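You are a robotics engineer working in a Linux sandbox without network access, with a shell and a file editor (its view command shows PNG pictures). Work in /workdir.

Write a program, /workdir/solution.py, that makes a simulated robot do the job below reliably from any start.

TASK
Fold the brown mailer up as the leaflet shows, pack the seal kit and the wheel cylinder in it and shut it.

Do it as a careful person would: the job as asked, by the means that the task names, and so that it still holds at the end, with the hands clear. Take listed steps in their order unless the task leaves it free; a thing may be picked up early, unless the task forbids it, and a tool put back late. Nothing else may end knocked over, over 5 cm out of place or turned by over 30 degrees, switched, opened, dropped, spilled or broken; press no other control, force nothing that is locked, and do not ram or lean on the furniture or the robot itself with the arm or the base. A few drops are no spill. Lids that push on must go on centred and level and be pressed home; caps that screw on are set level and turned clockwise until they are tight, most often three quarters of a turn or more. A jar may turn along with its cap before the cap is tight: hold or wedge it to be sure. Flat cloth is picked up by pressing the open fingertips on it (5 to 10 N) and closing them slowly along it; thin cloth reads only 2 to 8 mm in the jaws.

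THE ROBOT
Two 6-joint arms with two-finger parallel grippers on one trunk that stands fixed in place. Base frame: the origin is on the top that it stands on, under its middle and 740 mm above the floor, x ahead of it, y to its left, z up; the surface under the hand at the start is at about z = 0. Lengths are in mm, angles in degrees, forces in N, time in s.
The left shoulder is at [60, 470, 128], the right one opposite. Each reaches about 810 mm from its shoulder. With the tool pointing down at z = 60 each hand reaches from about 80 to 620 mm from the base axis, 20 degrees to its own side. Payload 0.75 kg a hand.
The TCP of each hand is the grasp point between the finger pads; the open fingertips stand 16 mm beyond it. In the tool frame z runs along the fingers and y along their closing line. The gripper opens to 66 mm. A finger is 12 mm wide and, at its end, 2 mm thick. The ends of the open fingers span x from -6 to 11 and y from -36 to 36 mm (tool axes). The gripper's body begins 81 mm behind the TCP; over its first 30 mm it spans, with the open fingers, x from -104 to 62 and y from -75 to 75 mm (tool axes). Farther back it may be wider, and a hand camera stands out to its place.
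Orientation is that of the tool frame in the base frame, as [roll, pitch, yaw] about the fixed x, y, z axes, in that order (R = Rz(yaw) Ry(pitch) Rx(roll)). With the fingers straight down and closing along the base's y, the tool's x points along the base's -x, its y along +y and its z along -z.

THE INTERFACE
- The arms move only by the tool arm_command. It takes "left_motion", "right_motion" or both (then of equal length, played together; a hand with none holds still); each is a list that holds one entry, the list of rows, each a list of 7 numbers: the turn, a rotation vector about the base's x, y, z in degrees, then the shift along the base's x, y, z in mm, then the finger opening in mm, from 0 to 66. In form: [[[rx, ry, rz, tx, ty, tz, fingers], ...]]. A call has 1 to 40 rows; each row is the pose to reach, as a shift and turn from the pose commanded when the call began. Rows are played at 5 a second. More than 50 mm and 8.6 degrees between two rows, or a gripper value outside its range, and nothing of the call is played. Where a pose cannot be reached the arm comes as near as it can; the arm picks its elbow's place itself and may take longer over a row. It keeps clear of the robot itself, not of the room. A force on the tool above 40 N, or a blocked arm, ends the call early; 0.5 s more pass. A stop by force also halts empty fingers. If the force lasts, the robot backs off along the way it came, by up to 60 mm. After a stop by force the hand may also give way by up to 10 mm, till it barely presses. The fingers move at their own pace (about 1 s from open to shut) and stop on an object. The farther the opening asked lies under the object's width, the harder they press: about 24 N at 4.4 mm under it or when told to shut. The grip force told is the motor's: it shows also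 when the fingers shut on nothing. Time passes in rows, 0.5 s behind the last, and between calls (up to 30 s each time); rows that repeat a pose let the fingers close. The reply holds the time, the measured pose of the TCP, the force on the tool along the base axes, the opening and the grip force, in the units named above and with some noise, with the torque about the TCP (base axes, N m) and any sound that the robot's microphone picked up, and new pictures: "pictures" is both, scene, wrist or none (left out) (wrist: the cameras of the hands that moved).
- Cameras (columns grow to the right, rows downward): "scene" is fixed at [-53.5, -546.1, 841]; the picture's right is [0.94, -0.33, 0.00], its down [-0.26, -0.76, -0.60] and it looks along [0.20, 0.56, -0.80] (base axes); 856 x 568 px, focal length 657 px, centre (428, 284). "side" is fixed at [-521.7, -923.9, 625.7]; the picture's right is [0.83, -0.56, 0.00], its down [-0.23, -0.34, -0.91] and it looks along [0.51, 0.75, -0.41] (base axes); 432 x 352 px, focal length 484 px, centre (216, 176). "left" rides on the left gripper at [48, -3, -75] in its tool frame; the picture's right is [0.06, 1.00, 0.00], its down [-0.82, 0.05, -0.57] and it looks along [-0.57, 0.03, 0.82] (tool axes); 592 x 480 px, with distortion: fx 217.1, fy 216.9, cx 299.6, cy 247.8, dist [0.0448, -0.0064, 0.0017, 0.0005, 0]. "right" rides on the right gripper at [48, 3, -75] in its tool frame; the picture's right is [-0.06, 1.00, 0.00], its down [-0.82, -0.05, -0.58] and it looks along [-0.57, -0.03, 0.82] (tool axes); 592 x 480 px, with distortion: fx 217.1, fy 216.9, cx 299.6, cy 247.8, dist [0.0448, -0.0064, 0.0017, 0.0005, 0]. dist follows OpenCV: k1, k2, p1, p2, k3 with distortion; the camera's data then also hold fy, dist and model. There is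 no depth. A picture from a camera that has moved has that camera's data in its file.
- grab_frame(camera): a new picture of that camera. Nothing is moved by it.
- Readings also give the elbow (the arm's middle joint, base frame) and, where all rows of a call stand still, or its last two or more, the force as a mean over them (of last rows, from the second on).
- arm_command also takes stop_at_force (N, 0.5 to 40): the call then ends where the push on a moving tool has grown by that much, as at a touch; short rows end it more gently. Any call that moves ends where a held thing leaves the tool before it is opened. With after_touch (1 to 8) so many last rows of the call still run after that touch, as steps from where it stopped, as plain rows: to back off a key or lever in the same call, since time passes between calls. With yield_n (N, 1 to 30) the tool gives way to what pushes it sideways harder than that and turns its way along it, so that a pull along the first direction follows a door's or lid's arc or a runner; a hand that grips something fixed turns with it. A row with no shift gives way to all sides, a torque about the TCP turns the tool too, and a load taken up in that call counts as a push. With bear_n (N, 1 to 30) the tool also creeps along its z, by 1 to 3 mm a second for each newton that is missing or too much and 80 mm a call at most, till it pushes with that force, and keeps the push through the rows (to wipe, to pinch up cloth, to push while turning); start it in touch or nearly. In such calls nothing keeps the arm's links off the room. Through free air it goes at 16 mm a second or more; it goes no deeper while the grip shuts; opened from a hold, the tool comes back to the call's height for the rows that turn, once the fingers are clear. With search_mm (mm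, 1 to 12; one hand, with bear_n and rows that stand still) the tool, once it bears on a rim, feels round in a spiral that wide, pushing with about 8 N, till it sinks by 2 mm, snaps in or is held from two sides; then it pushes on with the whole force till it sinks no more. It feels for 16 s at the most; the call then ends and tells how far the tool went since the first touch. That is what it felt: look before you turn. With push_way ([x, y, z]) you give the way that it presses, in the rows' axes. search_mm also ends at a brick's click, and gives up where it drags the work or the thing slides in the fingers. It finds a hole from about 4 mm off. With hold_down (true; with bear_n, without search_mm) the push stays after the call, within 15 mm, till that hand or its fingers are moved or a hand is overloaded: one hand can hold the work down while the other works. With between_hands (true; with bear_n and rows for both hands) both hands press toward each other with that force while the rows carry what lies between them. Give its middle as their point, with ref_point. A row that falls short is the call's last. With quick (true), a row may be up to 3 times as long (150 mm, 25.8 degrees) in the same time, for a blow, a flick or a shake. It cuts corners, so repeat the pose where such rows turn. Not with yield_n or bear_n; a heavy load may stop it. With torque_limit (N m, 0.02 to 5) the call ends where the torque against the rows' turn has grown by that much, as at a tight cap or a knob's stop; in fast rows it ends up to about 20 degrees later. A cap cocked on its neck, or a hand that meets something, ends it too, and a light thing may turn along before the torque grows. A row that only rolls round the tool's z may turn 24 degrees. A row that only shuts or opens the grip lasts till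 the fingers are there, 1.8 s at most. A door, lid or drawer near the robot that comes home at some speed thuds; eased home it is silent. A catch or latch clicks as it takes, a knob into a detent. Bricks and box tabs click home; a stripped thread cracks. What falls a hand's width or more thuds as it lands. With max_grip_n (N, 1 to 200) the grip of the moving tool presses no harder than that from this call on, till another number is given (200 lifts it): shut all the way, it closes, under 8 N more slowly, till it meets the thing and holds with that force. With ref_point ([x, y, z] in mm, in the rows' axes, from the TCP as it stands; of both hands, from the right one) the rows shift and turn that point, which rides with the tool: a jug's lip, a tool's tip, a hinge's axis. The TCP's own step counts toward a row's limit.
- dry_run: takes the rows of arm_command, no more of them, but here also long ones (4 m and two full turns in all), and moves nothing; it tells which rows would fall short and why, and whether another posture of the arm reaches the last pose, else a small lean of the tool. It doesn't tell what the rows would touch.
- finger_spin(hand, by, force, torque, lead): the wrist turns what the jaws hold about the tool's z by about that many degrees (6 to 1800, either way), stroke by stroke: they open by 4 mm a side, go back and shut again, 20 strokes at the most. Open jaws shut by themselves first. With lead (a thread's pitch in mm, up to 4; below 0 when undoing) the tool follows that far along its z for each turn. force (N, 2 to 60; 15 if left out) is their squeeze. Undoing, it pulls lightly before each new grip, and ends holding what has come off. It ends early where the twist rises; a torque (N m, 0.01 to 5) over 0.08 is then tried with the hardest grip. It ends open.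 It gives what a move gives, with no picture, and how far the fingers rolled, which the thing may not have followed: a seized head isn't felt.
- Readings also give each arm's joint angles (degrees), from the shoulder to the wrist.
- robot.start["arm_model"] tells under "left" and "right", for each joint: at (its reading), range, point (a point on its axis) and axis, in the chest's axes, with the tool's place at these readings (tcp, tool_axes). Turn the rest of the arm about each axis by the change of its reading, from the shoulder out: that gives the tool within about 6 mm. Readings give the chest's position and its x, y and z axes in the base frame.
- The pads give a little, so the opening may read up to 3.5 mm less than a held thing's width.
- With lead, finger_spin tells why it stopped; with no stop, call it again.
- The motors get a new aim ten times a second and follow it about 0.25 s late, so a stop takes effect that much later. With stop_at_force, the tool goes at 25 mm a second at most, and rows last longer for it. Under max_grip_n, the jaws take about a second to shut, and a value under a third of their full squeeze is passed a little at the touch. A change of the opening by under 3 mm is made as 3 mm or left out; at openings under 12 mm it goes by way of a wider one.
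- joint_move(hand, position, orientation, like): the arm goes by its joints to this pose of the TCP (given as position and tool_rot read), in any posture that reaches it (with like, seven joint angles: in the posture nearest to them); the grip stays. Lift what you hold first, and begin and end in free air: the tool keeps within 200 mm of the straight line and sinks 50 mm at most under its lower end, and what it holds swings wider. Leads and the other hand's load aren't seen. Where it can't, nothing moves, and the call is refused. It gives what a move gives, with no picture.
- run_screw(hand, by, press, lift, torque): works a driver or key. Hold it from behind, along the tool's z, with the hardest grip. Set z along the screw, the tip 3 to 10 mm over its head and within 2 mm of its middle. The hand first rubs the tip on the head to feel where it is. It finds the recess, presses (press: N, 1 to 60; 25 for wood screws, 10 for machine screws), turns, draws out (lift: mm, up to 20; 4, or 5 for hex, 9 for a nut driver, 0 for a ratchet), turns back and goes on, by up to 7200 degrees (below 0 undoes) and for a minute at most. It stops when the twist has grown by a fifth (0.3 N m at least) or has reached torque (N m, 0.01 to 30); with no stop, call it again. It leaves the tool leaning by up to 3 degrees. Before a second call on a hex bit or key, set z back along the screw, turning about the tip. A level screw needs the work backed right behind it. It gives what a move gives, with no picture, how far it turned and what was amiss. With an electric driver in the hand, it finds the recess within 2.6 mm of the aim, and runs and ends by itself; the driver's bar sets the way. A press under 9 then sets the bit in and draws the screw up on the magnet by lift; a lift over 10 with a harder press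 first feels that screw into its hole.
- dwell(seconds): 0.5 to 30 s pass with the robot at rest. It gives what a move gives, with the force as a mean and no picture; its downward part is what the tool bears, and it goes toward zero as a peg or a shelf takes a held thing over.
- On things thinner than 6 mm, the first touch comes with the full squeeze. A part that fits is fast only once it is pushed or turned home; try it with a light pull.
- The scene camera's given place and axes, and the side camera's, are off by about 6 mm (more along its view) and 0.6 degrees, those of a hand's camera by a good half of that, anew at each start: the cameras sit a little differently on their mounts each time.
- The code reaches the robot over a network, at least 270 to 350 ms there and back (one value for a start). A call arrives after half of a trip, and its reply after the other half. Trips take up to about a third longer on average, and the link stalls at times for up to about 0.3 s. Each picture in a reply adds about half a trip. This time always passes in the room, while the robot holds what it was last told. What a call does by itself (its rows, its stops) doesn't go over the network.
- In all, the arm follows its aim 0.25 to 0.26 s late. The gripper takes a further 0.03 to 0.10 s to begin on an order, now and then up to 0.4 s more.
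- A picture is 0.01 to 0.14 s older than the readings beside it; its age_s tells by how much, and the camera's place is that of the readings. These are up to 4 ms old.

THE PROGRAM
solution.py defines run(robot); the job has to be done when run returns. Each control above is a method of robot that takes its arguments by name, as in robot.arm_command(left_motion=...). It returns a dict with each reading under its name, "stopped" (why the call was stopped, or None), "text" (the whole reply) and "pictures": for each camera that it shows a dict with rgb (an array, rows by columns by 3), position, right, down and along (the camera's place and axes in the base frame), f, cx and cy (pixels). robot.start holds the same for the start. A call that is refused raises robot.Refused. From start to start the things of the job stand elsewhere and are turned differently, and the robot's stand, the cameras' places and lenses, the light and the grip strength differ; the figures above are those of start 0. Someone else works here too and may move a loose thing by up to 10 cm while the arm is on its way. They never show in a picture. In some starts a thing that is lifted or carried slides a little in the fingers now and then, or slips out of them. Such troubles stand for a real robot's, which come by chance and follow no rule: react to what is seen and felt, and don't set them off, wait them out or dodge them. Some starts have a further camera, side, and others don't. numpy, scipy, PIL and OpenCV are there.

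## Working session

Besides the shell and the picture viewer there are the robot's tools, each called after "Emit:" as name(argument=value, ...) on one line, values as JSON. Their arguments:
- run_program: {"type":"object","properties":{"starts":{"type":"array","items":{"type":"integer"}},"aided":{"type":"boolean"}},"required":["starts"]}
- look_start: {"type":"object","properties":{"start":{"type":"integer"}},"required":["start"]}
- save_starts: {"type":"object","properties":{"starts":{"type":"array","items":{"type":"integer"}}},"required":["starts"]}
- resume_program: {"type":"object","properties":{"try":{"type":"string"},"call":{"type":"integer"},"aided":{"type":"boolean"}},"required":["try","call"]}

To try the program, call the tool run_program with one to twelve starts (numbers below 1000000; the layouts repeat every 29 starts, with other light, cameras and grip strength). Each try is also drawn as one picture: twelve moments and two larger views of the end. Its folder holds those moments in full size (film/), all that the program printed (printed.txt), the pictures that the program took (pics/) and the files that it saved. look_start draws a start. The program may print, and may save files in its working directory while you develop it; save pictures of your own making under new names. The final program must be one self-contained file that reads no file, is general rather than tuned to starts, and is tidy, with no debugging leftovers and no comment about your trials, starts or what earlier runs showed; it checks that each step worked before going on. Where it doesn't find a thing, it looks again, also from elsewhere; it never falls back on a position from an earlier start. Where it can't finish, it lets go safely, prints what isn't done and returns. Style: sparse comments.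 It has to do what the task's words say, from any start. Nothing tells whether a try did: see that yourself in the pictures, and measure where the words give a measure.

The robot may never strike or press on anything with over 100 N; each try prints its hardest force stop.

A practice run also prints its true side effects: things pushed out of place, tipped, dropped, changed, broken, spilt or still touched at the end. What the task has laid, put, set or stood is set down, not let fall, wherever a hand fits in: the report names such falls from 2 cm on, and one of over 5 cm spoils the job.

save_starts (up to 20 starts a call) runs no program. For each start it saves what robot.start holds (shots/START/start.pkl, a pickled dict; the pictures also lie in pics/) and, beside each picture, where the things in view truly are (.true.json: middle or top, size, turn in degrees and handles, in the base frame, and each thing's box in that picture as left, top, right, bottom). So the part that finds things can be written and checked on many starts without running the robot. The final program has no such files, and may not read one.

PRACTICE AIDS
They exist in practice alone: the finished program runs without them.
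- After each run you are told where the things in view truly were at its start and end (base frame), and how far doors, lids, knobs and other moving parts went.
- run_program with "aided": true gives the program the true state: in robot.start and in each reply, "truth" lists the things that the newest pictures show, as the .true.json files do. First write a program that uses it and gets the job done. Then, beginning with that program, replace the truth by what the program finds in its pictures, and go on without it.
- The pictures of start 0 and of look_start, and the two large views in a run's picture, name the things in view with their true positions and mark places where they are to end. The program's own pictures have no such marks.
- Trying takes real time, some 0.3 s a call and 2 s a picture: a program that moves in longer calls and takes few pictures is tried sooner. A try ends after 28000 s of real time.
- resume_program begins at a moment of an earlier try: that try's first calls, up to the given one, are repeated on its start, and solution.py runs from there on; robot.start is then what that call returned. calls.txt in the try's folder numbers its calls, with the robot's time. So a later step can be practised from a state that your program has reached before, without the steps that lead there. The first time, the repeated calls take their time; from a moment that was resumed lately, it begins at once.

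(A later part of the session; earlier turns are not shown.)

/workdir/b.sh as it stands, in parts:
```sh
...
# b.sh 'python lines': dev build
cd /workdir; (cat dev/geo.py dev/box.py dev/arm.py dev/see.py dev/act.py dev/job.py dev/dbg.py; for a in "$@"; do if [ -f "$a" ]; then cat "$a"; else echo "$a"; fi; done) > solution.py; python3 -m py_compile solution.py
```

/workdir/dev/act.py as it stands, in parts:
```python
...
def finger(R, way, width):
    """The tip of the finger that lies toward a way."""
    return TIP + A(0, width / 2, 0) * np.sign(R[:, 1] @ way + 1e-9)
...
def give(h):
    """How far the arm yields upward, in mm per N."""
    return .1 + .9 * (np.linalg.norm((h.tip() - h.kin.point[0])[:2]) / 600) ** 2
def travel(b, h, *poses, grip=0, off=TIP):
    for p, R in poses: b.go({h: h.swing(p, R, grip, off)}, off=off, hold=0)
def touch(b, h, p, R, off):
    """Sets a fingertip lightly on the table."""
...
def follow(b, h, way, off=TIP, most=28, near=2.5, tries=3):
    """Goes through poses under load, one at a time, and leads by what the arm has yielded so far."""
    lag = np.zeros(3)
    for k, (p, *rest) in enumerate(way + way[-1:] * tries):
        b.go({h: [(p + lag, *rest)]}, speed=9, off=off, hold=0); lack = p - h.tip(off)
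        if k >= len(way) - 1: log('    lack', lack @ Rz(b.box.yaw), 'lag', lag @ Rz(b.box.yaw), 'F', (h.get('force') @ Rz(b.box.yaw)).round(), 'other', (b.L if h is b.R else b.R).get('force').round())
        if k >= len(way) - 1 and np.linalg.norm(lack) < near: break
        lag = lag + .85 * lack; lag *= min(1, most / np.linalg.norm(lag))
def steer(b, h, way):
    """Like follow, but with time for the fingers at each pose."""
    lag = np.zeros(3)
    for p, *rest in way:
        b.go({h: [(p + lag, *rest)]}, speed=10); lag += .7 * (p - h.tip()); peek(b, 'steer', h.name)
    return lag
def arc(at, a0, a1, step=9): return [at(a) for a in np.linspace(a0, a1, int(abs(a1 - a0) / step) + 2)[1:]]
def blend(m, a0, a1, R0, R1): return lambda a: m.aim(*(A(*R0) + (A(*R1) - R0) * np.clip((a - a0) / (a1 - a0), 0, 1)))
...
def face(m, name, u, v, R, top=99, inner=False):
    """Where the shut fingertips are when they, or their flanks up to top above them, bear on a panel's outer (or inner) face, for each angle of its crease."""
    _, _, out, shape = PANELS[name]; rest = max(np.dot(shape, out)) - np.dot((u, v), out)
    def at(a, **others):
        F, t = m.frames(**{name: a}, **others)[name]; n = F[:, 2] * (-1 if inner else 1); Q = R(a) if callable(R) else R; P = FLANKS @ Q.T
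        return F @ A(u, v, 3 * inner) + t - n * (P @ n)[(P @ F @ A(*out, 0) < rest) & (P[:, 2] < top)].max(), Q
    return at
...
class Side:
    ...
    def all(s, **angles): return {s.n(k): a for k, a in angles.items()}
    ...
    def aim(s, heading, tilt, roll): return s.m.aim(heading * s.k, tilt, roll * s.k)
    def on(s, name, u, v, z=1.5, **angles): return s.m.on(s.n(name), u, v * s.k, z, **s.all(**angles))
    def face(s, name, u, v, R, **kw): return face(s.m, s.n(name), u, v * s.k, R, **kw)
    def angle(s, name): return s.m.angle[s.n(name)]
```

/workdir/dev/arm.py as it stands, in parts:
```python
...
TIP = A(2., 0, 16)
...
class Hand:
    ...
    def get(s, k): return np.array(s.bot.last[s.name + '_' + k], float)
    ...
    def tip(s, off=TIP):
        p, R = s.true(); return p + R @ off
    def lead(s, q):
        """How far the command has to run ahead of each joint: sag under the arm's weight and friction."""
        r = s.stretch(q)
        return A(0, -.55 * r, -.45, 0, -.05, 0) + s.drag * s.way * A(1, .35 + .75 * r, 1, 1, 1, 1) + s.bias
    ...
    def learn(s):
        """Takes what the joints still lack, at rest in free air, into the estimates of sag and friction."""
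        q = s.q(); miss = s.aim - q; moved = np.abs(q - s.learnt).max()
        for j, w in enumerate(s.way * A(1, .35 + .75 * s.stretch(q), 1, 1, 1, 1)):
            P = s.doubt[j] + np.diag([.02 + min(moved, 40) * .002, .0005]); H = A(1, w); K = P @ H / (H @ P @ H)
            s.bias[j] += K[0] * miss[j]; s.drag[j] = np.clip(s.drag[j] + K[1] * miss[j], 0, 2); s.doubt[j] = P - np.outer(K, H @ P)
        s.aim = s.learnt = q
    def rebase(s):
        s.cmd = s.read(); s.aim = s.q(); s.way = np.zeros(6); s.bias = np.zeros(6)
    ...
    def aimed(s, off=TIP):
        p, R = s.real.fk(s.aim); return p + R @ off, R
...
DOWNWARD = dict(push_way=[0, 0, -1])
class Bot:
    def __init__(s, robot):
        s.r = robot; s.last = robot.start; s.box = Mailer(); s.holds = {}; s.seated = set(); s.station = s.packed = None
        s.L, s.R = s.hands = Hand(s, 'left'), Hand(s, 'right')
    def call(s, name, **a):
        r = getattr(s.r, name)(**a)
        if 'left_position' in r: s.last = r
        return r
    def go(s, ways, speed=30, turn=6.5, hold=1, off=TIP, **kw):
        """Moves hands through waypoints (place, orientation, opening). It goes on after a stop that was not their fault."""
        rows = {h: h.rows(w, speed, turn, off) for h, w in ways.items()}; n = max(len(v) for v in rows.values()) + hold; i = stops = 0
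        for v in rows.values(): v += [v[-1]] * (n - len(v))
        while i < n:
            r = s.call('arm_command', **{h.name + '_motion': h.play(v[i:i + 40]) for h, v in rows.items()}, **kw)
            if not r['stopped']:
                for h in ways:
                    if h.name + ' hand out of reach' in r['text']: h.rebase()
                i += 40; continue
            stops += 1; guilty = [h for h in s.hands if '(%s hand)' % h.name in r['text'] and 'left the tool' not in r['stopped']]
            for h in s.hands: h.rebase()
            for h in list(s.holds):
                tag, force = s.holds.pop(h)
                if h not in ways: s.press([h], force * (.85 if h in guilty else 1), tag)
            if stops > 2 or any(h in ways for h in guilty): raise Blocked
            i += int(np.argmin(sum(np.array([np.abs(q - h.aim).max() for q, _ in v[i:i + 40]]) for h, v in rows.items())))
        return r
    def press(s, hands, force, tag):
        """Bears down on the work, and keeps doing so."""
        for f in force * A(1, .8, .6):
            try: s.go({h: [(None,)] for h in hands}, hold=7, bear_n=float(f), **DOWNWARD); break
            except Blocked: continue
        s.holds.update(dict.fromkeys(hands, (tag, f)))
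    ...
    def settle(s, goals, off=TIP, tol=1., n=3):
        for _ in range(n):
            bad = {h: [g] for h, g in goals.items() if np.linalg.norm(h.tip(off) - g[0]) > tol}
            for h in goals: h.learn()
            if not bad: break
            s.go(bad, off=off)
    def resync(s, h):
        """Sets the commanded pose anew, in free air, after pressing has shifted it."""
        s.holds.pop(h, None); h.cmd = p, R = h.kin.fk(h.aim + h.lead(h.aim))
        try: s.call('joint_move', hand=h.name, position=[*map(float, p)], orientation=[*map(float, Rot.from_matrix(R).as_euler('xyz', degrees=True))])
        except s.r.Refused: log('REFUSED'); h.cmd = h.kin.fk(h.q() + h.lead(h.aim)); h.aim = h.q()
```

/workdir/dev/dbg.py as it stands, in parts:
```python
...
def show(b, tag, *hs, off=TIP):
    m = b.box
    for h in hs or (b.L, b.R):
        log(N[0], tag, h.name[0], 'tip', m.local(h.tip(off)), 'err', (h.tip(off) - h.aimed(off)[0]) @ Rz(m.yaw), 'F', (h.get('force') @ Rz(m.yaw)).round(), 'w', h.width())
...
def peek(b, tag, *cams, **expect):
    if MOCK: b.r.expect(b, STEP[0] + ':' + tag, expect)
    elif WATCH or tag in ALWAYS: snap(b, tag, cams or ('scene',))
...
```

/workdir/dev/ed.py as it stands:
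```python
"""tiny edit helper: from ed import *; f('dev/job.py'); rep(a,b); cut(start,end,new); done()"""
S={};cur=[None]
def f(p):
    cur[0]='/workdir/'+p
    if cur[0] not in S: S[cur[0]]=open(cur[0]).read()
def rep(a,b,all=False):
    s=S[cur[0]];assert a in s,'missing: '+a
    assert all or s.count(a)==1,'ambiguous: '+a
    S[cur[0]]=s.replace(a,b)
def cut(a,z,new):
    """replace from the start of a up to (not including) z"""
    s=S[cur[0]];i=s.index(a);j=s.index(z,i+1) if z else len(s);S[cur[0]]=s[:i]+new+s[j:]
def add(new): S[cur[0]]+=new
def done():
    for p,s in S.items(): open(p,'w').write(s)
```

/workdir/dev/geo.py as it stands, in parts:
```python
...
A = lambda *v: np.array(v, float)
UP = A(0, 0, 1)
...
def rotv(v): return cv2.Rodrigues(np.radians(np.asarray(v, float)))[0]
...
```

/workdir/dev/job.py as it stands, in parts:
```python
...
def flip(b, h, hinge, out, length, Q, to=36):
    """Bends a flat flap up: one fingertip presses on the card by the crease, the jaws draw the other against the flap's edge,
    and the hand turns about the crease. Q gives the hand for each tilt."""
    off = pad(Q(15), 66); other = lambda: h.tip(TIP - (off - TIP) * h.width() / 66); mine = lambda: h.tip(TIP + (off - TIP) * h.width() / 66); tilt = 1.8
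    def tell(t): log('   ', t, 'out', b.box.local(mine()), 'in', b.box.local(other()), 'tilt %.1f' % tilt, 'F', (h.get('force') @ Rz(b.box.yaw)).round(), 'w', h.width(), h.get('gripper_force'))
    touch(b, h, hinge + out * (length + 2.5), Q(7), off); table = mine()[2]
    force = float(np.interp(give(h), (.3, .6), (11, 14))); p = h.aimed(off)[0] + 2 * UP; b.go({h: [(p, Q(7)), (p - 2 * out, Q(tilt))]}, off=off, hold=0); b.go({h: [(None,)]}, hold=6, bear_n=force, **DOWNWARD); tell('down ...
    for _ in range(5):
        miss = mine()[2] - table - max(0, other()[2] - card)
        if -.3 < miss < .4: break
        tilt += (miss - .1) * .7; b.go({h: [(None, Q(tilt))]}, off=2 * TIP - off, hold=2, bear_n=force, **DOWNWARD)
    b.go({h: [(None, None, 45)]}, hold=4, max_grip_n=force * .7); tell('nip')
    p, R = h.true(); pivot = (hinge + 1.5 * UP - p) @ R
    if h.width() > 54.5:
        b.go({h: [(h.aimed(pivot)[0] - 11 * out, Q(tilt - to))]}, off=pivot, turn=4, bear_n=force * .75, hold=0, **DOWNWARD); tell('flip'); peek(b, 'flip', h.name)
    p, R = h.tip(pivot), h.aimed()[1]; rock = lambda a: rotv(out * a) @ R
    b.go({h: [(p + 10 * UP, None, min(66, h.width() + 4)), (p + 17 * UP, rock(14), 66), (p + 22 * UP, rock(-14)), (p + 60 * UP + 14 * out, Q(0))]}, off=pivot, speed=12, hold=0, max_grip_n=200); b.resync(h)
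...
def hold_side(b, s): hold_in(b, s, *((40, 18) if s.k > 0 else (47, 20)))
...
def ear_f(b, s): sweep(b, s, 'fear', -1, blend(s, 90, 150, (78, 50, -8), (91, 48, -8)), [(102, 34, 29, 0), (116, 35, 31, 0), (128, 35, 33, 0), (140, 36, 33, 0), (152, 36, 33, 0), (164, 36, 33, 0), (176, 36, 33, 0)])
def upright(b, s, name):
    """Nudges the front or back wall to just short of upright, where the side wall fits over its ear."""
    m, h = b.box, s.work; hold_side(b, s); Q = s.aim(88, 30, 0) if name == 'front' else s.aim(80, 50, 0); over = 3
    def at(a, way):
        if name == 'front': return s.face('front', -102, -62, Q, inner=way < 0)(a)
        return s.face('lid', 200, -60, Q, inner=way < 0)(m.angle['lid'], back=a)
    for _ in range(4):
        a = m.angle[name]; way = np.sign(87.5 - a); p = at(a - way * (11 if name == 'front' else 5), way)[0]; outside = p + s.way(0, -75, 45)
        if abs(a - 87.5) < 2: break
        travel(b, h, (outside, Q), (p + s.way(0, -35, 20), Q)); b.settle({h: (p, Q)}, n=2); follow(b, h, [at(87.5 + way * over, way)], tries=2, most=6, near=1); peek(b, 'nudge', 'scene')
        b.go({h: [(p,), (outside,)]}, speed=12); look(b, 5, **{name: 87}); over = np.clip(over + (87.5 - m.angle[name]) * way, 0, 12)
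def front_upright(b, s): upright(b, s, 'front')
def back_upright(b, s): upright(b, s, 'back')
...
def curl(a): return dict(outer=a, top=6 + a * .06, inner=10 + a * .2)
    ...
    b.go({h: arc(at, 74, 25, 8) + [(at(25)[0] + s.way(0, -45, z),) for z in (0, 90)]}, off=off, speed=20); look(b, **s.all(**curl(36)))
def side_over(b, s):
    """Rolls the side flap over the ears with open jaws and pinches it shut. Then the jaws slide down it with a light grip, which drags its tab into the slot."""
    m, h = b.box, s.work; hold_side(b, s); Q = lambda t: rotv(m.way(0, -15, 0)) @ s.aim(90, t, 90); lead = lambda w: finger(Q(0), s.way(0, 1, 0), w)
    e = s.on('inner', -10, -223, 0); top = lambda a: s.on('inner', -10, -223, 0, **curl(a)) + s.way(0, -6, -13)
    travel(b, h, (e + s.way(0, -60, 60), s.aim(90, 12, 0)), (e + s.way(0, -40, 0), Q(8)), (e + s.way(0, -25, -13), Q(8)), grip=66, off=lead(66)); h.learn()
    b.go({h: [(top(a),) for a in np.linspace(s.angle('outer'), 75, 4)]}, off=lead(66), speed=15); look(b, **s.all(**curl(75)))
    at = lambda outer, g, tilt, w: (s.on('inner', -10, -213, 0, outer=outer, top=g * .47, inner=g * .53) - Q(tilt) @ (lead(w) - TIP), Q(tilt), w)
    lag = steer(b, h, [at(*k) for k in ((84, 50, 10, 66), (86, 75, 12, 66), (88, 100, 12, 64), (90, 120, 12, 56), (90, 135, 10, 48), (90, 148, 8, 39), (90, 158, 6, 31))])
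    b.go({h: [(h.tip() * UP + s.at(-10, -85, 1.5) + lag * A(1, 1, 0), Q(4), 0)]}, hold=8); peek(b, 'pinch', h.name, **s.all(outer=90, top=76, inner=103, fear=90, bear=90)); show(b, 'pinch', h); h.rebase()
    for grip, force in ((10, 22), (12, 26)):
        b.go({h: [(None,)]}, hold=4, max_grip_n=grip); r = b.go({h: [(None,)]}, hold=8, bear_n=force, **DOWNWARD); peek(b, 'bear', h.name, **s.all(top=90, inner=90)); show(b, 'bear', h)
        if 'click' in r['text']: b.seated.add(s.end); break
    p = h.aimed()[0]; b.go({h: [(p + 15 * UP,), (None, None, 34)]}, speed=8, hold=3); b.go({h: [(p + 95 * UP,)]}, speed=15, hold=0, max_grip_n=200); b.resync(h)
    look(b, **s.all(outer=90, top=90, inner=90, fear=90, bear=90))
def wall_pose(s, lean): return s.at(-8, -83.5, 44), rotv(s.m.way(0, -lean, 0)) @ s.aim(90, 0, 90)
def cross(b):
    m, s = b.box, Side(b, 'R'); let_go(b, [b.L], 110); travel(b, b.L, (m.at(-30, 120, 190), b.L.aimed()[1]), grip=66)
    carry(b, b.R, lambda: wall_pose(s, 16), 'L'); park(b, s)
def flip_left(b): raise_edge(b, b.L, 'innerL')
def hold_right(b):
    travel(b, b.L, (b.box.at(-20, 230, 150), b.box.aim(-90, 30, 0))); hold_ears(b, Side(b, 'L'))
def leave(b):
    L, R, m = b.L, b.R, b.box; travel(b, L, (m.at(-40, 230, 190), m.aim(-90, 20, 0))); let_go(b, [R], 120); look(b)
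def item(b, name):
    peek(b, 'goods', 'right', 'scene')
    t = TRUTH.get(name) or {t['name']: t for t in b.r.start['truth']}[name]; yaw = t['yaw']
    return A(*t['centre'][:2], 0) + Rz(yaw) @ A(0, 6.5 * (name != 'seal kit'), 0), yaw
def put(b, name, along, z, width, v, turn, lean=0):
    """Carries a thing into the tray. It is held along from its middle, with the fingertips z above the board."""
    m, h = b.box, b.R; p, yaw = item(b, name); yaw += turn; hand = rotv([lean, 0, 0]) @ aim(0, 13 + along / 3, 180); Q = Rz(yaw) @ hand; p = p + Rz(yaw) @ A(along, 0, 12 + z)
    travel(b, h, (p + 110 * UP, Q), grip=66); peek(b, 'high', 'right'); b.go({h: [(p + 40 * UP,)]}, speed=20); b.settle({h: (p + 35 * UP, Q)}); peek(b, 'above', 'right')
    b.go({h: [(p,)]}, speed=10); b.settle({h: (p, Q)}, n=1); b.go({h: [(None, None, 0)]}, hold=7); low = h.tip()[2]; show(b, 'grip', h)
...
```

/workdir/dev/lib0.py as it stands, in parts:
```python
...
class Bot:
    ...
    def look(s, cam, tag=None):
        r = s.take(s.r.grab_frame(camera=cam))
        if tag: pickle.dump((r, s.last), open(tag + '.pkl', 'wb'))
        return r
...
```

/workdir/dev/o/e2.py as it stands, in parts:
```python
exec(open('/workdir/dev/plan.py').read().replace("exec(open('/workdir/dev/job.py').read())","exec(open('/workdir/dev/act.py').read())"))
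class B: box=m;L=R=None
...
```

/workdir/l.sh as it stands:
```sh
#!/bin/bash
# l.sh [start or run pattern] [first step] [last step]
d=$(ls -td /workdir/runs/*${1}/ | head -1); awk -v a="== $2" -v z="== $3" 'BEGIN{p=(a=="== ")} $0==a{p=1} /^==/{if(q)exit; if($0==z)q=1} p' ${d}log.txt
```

```bash
cd /workdir; for s in t58 t51 t7; do echo "#### $s"; ./l.sh $s side_overL side_overL | cut -c1-210 | head -9; done; for s in t40 t3 t7; do ./l.sh $s side_overR side_overR | grep " tip" | cut -c1-210 ; done; ./l.sh t51 wingL wingL | cut -c1-200 | head -8;  ./l.sh t58 wingL wingL | cut -c1-200 | head -8; ./l.sh t51 side_upR side_upR | cut -c1-200 | head -12; sed -n 798,806p runs/080_start7/calls.txt | cut -c1-200
```

```text
#### t58
== side_overL
498 look t 804.2 ([274.0, 54.0, 2.0], -2.0, 0) front=89 fearL=91 bearL=88 outerL=76 topL=8 innerL=26 fearR=89 bearR=89 outerR=90 topR=80 innerR=99
507 pinch t 819.6 ([273.0, 55.0, 2.0], -1.0, 0) front=89 back=89 fearL=90 bearL=90 outerL=90 topL=70 innerL=111 fearR=89 bearR=89 outerR=90 topR=80 innerR=99
507 pinch l tip [-10.2  83.9  21.1] err [ 1.  -4.2 -0.1] F [  8. -17.  -0.] w 8.7
509 >> heard: click
509 bear l tip [-7.4 83.8 11.5] err [ 2.8 -0.1 -9.6] F [-4.  6. 21.] w 9.9
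515 look t 830.5 ([272.0, 56.0, 2.0], 0.0, 0) front=89 fearL=90 bearL=90 outerL=90 topL=80 innerL=99 fearR=90 bearR=90 outerR=90 topR=80 innerR=99
#### t51
== side_overL
644 look t 921.9 ([269.0, 62.0, 2.0], 1.0, 0) front=82 fearL=88 bearL=87 outerL=74 topL=8 innerL=26 fearR=90 bearR=89 outerR=90 topR=76 innerR=103
653 pinch t 936.1 ([268.0, 64.0, 2.0], 2.0, 0) front=83 back=84 fearL=90 bearL=90 outerL=90 topL=70 innerL=110 fearR=89 bearR=89 outerR=90 topR=76 innerR=103
653 pinch l tip [-11.4  83.7  20. ] err [-0.4 -2.6 -1.1] F [  9. -20.  -1.] w 8.7
655 bear l tip [-8.9 83.5  8.2] err [  2.6  -0.2 -11.9] F [-3.  6. 20.] w 9.9
657 >> heard: click
657 >> stopped in row 6 (left hand): the force on the tool passed its limit at 40 N 
  BLOCKED
661 blocked t 947.1 ([268.0, 64.0, 2.0], 2.0, 0) front=87 back=87 fearL=89 bearL=89 outerL=90 topL=80 innerL=100 fearR=89 bearR=89 outerR=90 topR=78 innerR=101
#### t7
== side_overL
791 look t 1153.2 ([265.0, 66.0, 2.0], 0.0, 0) front=89 fearL=92 bearL=88 outerL=78 topL=8 innerL=24 fearR=89 bearR=89 outerR=90 topR=80 innerR=99
798 >> stopped in row 2 (left hand): the held thing left the tool
802 pinch t 1171.8 ([265.0, 69.0, 2.0], 0.0, 0) front=89 back=89 fearL=90 bearL=90 outerL=90 topL=58 innerL=122 fearR=90 bearR=89 outerR=90 topR=80 innerR=99
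802 pinch l tip [-10.   88.7  19.5] err [ 2.3  4.7 -3.2] F [  7. -12.  -9.] w 8.4
804 bear l tip [-3.6 87.2  9.8] err [ 6.4 -1.4 -9.8] F [-2. 13. 26.] w 10.1
806 >> stopped in row 9 (left hand): the force on the tool passed its limit at 48 N 
  BLOCKED
810 blocked t 1183.3 ([267.0, 68.0, 2.0], -1.0, 0) front=89 back=89 fearL=90 bearL=90 outerL=90 topL=60 innerL=119 fearR=90 bearR=90 outerR=90 topR=80 innerR=99
409 pinch r tip [-10.5 -83.7  19.7] err [-0.5  3.7 -0.6] F [ 7. 19. -0.] w 8.8
411 bear r tip [ -7.3 -83.4   8.5] err [  3.2   0.3 -11.2] F [-1. -3. 17.] w 10.1
404 pinch r tip [-11.6 -83.4  19.8] err [-1.1  3.3 -0.1] F [ 5. 12. -7.] w 8.6
406 bear r tip [ -7.4 -82.8  13.4] err [ 4.1  0.7 -6.4] F [-5. -8. 18.] w 10.5
488 pinch r tip [-10.1 -84.   17.9] err [-3.   2.2 -1.2] F [ 7. 17. -4.] w 8.6
490 bear r tip [ -3.4 -83.    6.1] err [  6.7   1.  -11.8] F [-1. -2. 15.] w 10.1
== wingL
784 look t 1123.8 ([269.0, 67.0, 2.0], 3.0, 0) front=88 back=91 lid=-9 tuck=18 topL=79 fearR=90 bearR=90 wingR=95 outerR=90 topR=80 innerR=100
790 wall r tip [ -3.2 -78.1  46.7] err [4.8 5.4 2.7] F [-2.  7. 15.] w 8.5
793 look t 1135.8 ([271.0, 75.0, 2.0], 3.0, 0) front=89 back=91 lid=-9 topL=79 innerL=100 fearR=90 bearR=90 wingR=95 outerR=90 topR=78 innerR=103
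809 pinch t 1162.4 ([271.0, 78.0, 2.0], 2.0, 0) front=89 lid=-4 tuck=18 bearL=90 wingL=-5 topL=79 fearR=90 bearR=90 wingR=95 outerR=90 topR=77 innerR=103
813 look t 1165.9 ([271.0, 78.0, 2.0], 2.0, 0) front=89 back=91 lid=-6 bearL=90 wingL=9 topL=79 fearR=90 bearR=90 wingR=95 outerR=90 topR=78 innerR=103
  NOT MET {'wingL': 9}
829 pinch t 1192.2 ([271.0, 78.0, 2.0], 3.0, 0) front=89 lid=-3 tuck=18 bearL=90 wingL=-8 topL=79 fearR=90 bearR=90 wingR=95 outerR=90 topR=78 innerR=102
== wingL
629 look t 1004.9 ([272.0, 53.0, 2.0], 0.0, 0) front=89 back=91 lid=-9 tuck=17 fearL=90 topL=80 fearR=90 bearR=90 wingR=96 outerR=90 topR=80 innerR=99
634 wall r tip [ -7.1 -81.7  42.9] err [ 1.7  0.9 -1.4] F [-3.  2. 16.] w 8.4
637 look t 1016.5 ([273.0, 57.0, 2.0], 1.0, 0) front=89 back=91 lid=-9 fearL=90 topL=80 innerL=99 fearR=90 bearR=90 wingR=96 outerR=90 topR=80 innerR=100
653 pinch t 1045.0 ([273.0, 58.0, 2.0], 1.0, 0) front=89 tuck=17 bearL=90 wingL=172 topL=80 fearR=90 bearR=90 wingR=96 outerR=90 topR=80 innerR=100
657 look t 1048.7 ([273.0, 58.0, 2.0], 1.0, 0) front=90 back=91 lid=-8 bearL=90 wingL=96 topL=80 fearR=90 bearR=90 wingR=96 outerR=90 topR=80 innerR=100
== side_upR
  hold l [ 1.  -6.2 -3.4] F [-1.4  8.6 24.4]
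380 look t 525.5 ([232.0, 150.0, 2.0], 9.0, 0) front=80 back=80 fearL=-37 bearL=-37 fearR=89 bearR=87 innerR=14
385 low r tip [   0.1 -225.8   18.1] err [ 6.1  1.1 10.9] F [-1. -9. 36.] w 63.1
386 >> stopped in row 2 (right hand): the force on the tool passed its limit at 44 N 
  BLOCKED
390 blocked t 540.1 ([232.0, 149.0, 2.0], 9.0, 0) front=80 back=80 fearL=-37 fearR=89 bearR=87 outerR=2 innerR=11
395 look t 545.1 ([233.0, 149.0, 2.0], 9.0, 0) front=80 back=80 fearL=-37 bearL=-37 fearR=89 bearR=87 innerR=12
400 low r tip [  -4.9 -224.3   20.7] err [ 1.1 -0.5  2. ] F [ -7. -11.   8.] w 65.9
401 >> stopped in row 4 (right hand): the force on the tool passed its limit at 40 N 
  BLOCKED
405 blocked t 556.8 ([234.0, 150.0, 2.0], 9.0, 0) front=80 back=80 fearL=-37 fearR=89 bearR=87 outerR=5 topR=-3 innerR=7
798 1165.5 s arm_command
799 1167.9 s arm_command
800 1169.1 s arm_command
801 1171.8 s arm_command
802 1172.0 s grab_frame
803 1174.0 s arm_command
804 1176.6 s arm_command
805 1178.4 s arm_command
806 1180.8 s arm_command
```

```bash
cd /workdir/dev; python3 - <<'E'
from ed import *
f('dev/arm.py')
rep("s.seated = set();", "s.seated = set(); s.clicks = 0;")
rep("        if 'left_position' in r: s.last = r\n", "        if 'left_position' in r: s.last = r\n        s.clicks += 'click' in r.get('text', '')\n")
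rep("def go(s, ways, speed=30, turn=6.5, hold=1, off=TIP, **kw):", "def go(s, ways, speed=30, turn=6.5, hold=1, off=TIP, renew=True, **kw):")
rep("""                if h not in ways: s.press([h], force * (.85 if h in guilty else 1), tag)
""", """                if h in ways: continue
                if renew and force: before = h.tip(); s.press([h], force * (.85 if h in guilty else 1), tag); s.box.p = s.box.p + (h.tip() - before) * (.8, .8, 0)
                else: s.holds[h] = None if tag != 'wall' else tag, 0
""")
f('dev/act.py')
rep("""    lag = np.zeros(3)
    for k, (p, *rest) in enumerate(way + way[-1:] * tries):
""", """    lag, start = np.zeros(3), b.box.p
    for k, (p, *rest) in enumerate(way + way[-1:] * tries):
        p = p + b.box.p - start
""")
cut("def steer(", "def arc(", '''def steer(b, h, way, loose=A(0, 0, 0), **kw):
    """Like follow, but with time for the fingers at each pose. Along loose the hand may stay off."""
    lag, start = np.zeros(3), b.box.p
    for p, *rest in way:
        p = p + b.box.p - start; b.go({h: [(p + lag, *rest)]}, speed=10, **kw); lack = p - h.tip(); lag += .7 * (lack - loose * (loose @ lack)); peek(b, 'steer', h.name)
    return lag
''')
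f('dev/job.py')
rep("""    touch(b, h, hinge + out * (length + 2.5), Q(7), off); table = mine()[2]
""", """    for gap in A(0, 4, 8) + (2.5 if give(h) > .45 else 5):
        touch(b, h, hinge + out * (length + gap), Q(7), off); table = mine()[2]
        if table < .7: break
""")
cut("def upright(", "def front_upright", '''def upright(b, s, name):
    """Nudges the front or back wall to just short of upright, where the side wall fits over its ear."""
    m, h = b.box, s.work; hold_side(b, s); Q = s.aim(88, 30, 0) if name == 'front' else s.aim(80, 50, 0); over = {1: 2 if name == 'front' else 5.5, -1: -3}
    def at(a, way):
        if name == 'front': return s.face('front', -102, -58, Q, inner=way < 0)(a)
        return s.face('lid', 200, -60, Q, inner=way < 0)(m.angle['lid'], back=a)
    for _ in range(4):
        a = m.angle[name]; way = np.sign(88 - a); p = at(a - way * (11 if name == 'front' else 5), way)[0]; via = [(p + s.way(0, -75, 50), Q), (p + s.way(0, -20, 30), Q)]
        if 85.8 < a < (91 if name == 'front' else 90): break
        travel(b, h, *via); b.settle({h: (p, Q)}, n=2); follow(b, h, [at(87.5 + way * over[way], way)], tries=2, most=6, near=1); peek(b, 'nudge', 'scene')
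        b.go({h: [(p,)] + via[::-1]}, speed=12); look(b, 5, **{name: 87}); over[way] += np.clip((87.5 - m.angle[name]) * way, -4, 4)
''')
cut("def side_over(", "def wall_pose", '''def side_over(b, s):
    """Rolls the side flap over the ears with open jaws and pinches it shut. A flap that has sprung half open again is taken up from where it is."""
    m, h = b.box, s.work; hold_side(b, s); Q = lambda t: rotv(m.way(0, -15, 0)) @ s.aim(90, t, 90); lead = lambda w: finger(Q(0), s.way(0, 1, 0), w); clicks = b.clicks
    at = lambda outer, g, tilt, w: (s.on('inner', -10, -213, 0, outer=outer, top=g * .47, inner=g * .53) - Q(tilt) @ (lead(w) - TIP), Q(tilt), w)
    way = (84, 50, 10, 66), (86, 75, 12, 66), (88, 100, 12, 64), (90, 120, 12, 56), (90, 135, 10, 48), (90, 148, 8, 39), (90, 158, 6, 31); bent = s.angle('top') + s.angle('inner')
    if bent < 75:
        e = s.on('inner', -10, -223, 0); top = lambda a: s.on('inner', -10, -223, 0, **curl(a)) + s.way(0, -6, -13)
        travel(b, h, (e + s.way(0, -60, 60), s.aim(90, 12, 0)), (e + s.way(0, -40, 0), Q(8)), (e + s.way(0, -25, -13), Q(8)), grip=66, off=lead(66)); h.learn()
        b.go({h: [(top(a),) for a in np.linspace(s.angle('outer'), 75, 4)]}, off=lead(66), speed=15); look(b, **s.all(**curl(75)))
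    elif bent < 165 or s.angle('outer') < 80:
        rear = lambda a, t, w: (s.on('outer', -10, -132, 0, outer=a) + Q(t) @ (lead(w) - TIP), Q(t), w); a0 = s.angle('outer') - 10; way = way[3 + (bent > 125):]
        travel(b, h, (rear(a0, 46, 66)[0] + s.way(0, -45, 60), Q(46)), grip=66); h.learn(); steer(b, h, [rear(a0, 46, 66), rear(a0 / 2 + 45, 46, 66), rear(90, 42, 66), rear(90, 24, 58)])
    else: travel(b, h, (s.at(-10, -85, 110), Q(4)), grip=40); b.settle({h: (s.at(-10, -85, 80), Q(4))}, n=2); b.go({h: [(s.at(-10, -85, 19),)]}, speed=12); way = ()
    lag = steer(b, h, [at(*k) for k in way[:-4]]) + steer(b, h, [at(*k) for k in way[-4:]], m.way(1, 0, 0), renew=False)
    b.go({h: [(s.at(-10, -85, 20 + lag[2]) + lag * A(1, 1, 0), Q(4), 0)]}, hold=8, renew=False); peek(b, 'pinch', h.name, **s.all(outer=90, top=76, inner=103, fear=90, bear=90)); show(b, 'pinch', h)
    seat(b, s, clicks); look(b, **s.all(outer=90, top=80, inner=99, fear=90, bear=90))
    if s.end not in b.seated: raise Failed
def seat(b, s, clicks):
    """The jaws slide down the side wall with a light grip, which drags its tab into the slot."""
    h = s.work; move = lambda by, **kw: b.go({h: [(h.aimed()[0] + by,)]}, renew=False, **kw)
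    for grip, force, pull in ((10, 22, 0), (13, 26, 3)):
        if pull:
            move(0, hold=3, max_grip_n=6)
            for _ in range(3): move((22 - h.tip()[2]) * UP, speed=8)
        h.rebase(); move(0, hold=4, max_grip_n=grip)
        try: move(s.way(0, -pull, 0), hold=8, bear_n=force, **DOWNWARD)
        except Blocked: pass
        peek(b, 'bear', h.name, **s.all(top=80, inner=99)); show(b, 'bear', h)
        if b.clicks > clicks: b.seated.add(s.end); break
    move(15 * UP, speed=8, hold=0); b.go({h: [(None, None, 34)]}, hold=3, renew=False); move(80 * UP, speed=15, hold=0, max_grip_n=200); b.resync(h)
''')
done()
E
grep -n "steer(b, h" job.py | wc -l
```

```text
8
```

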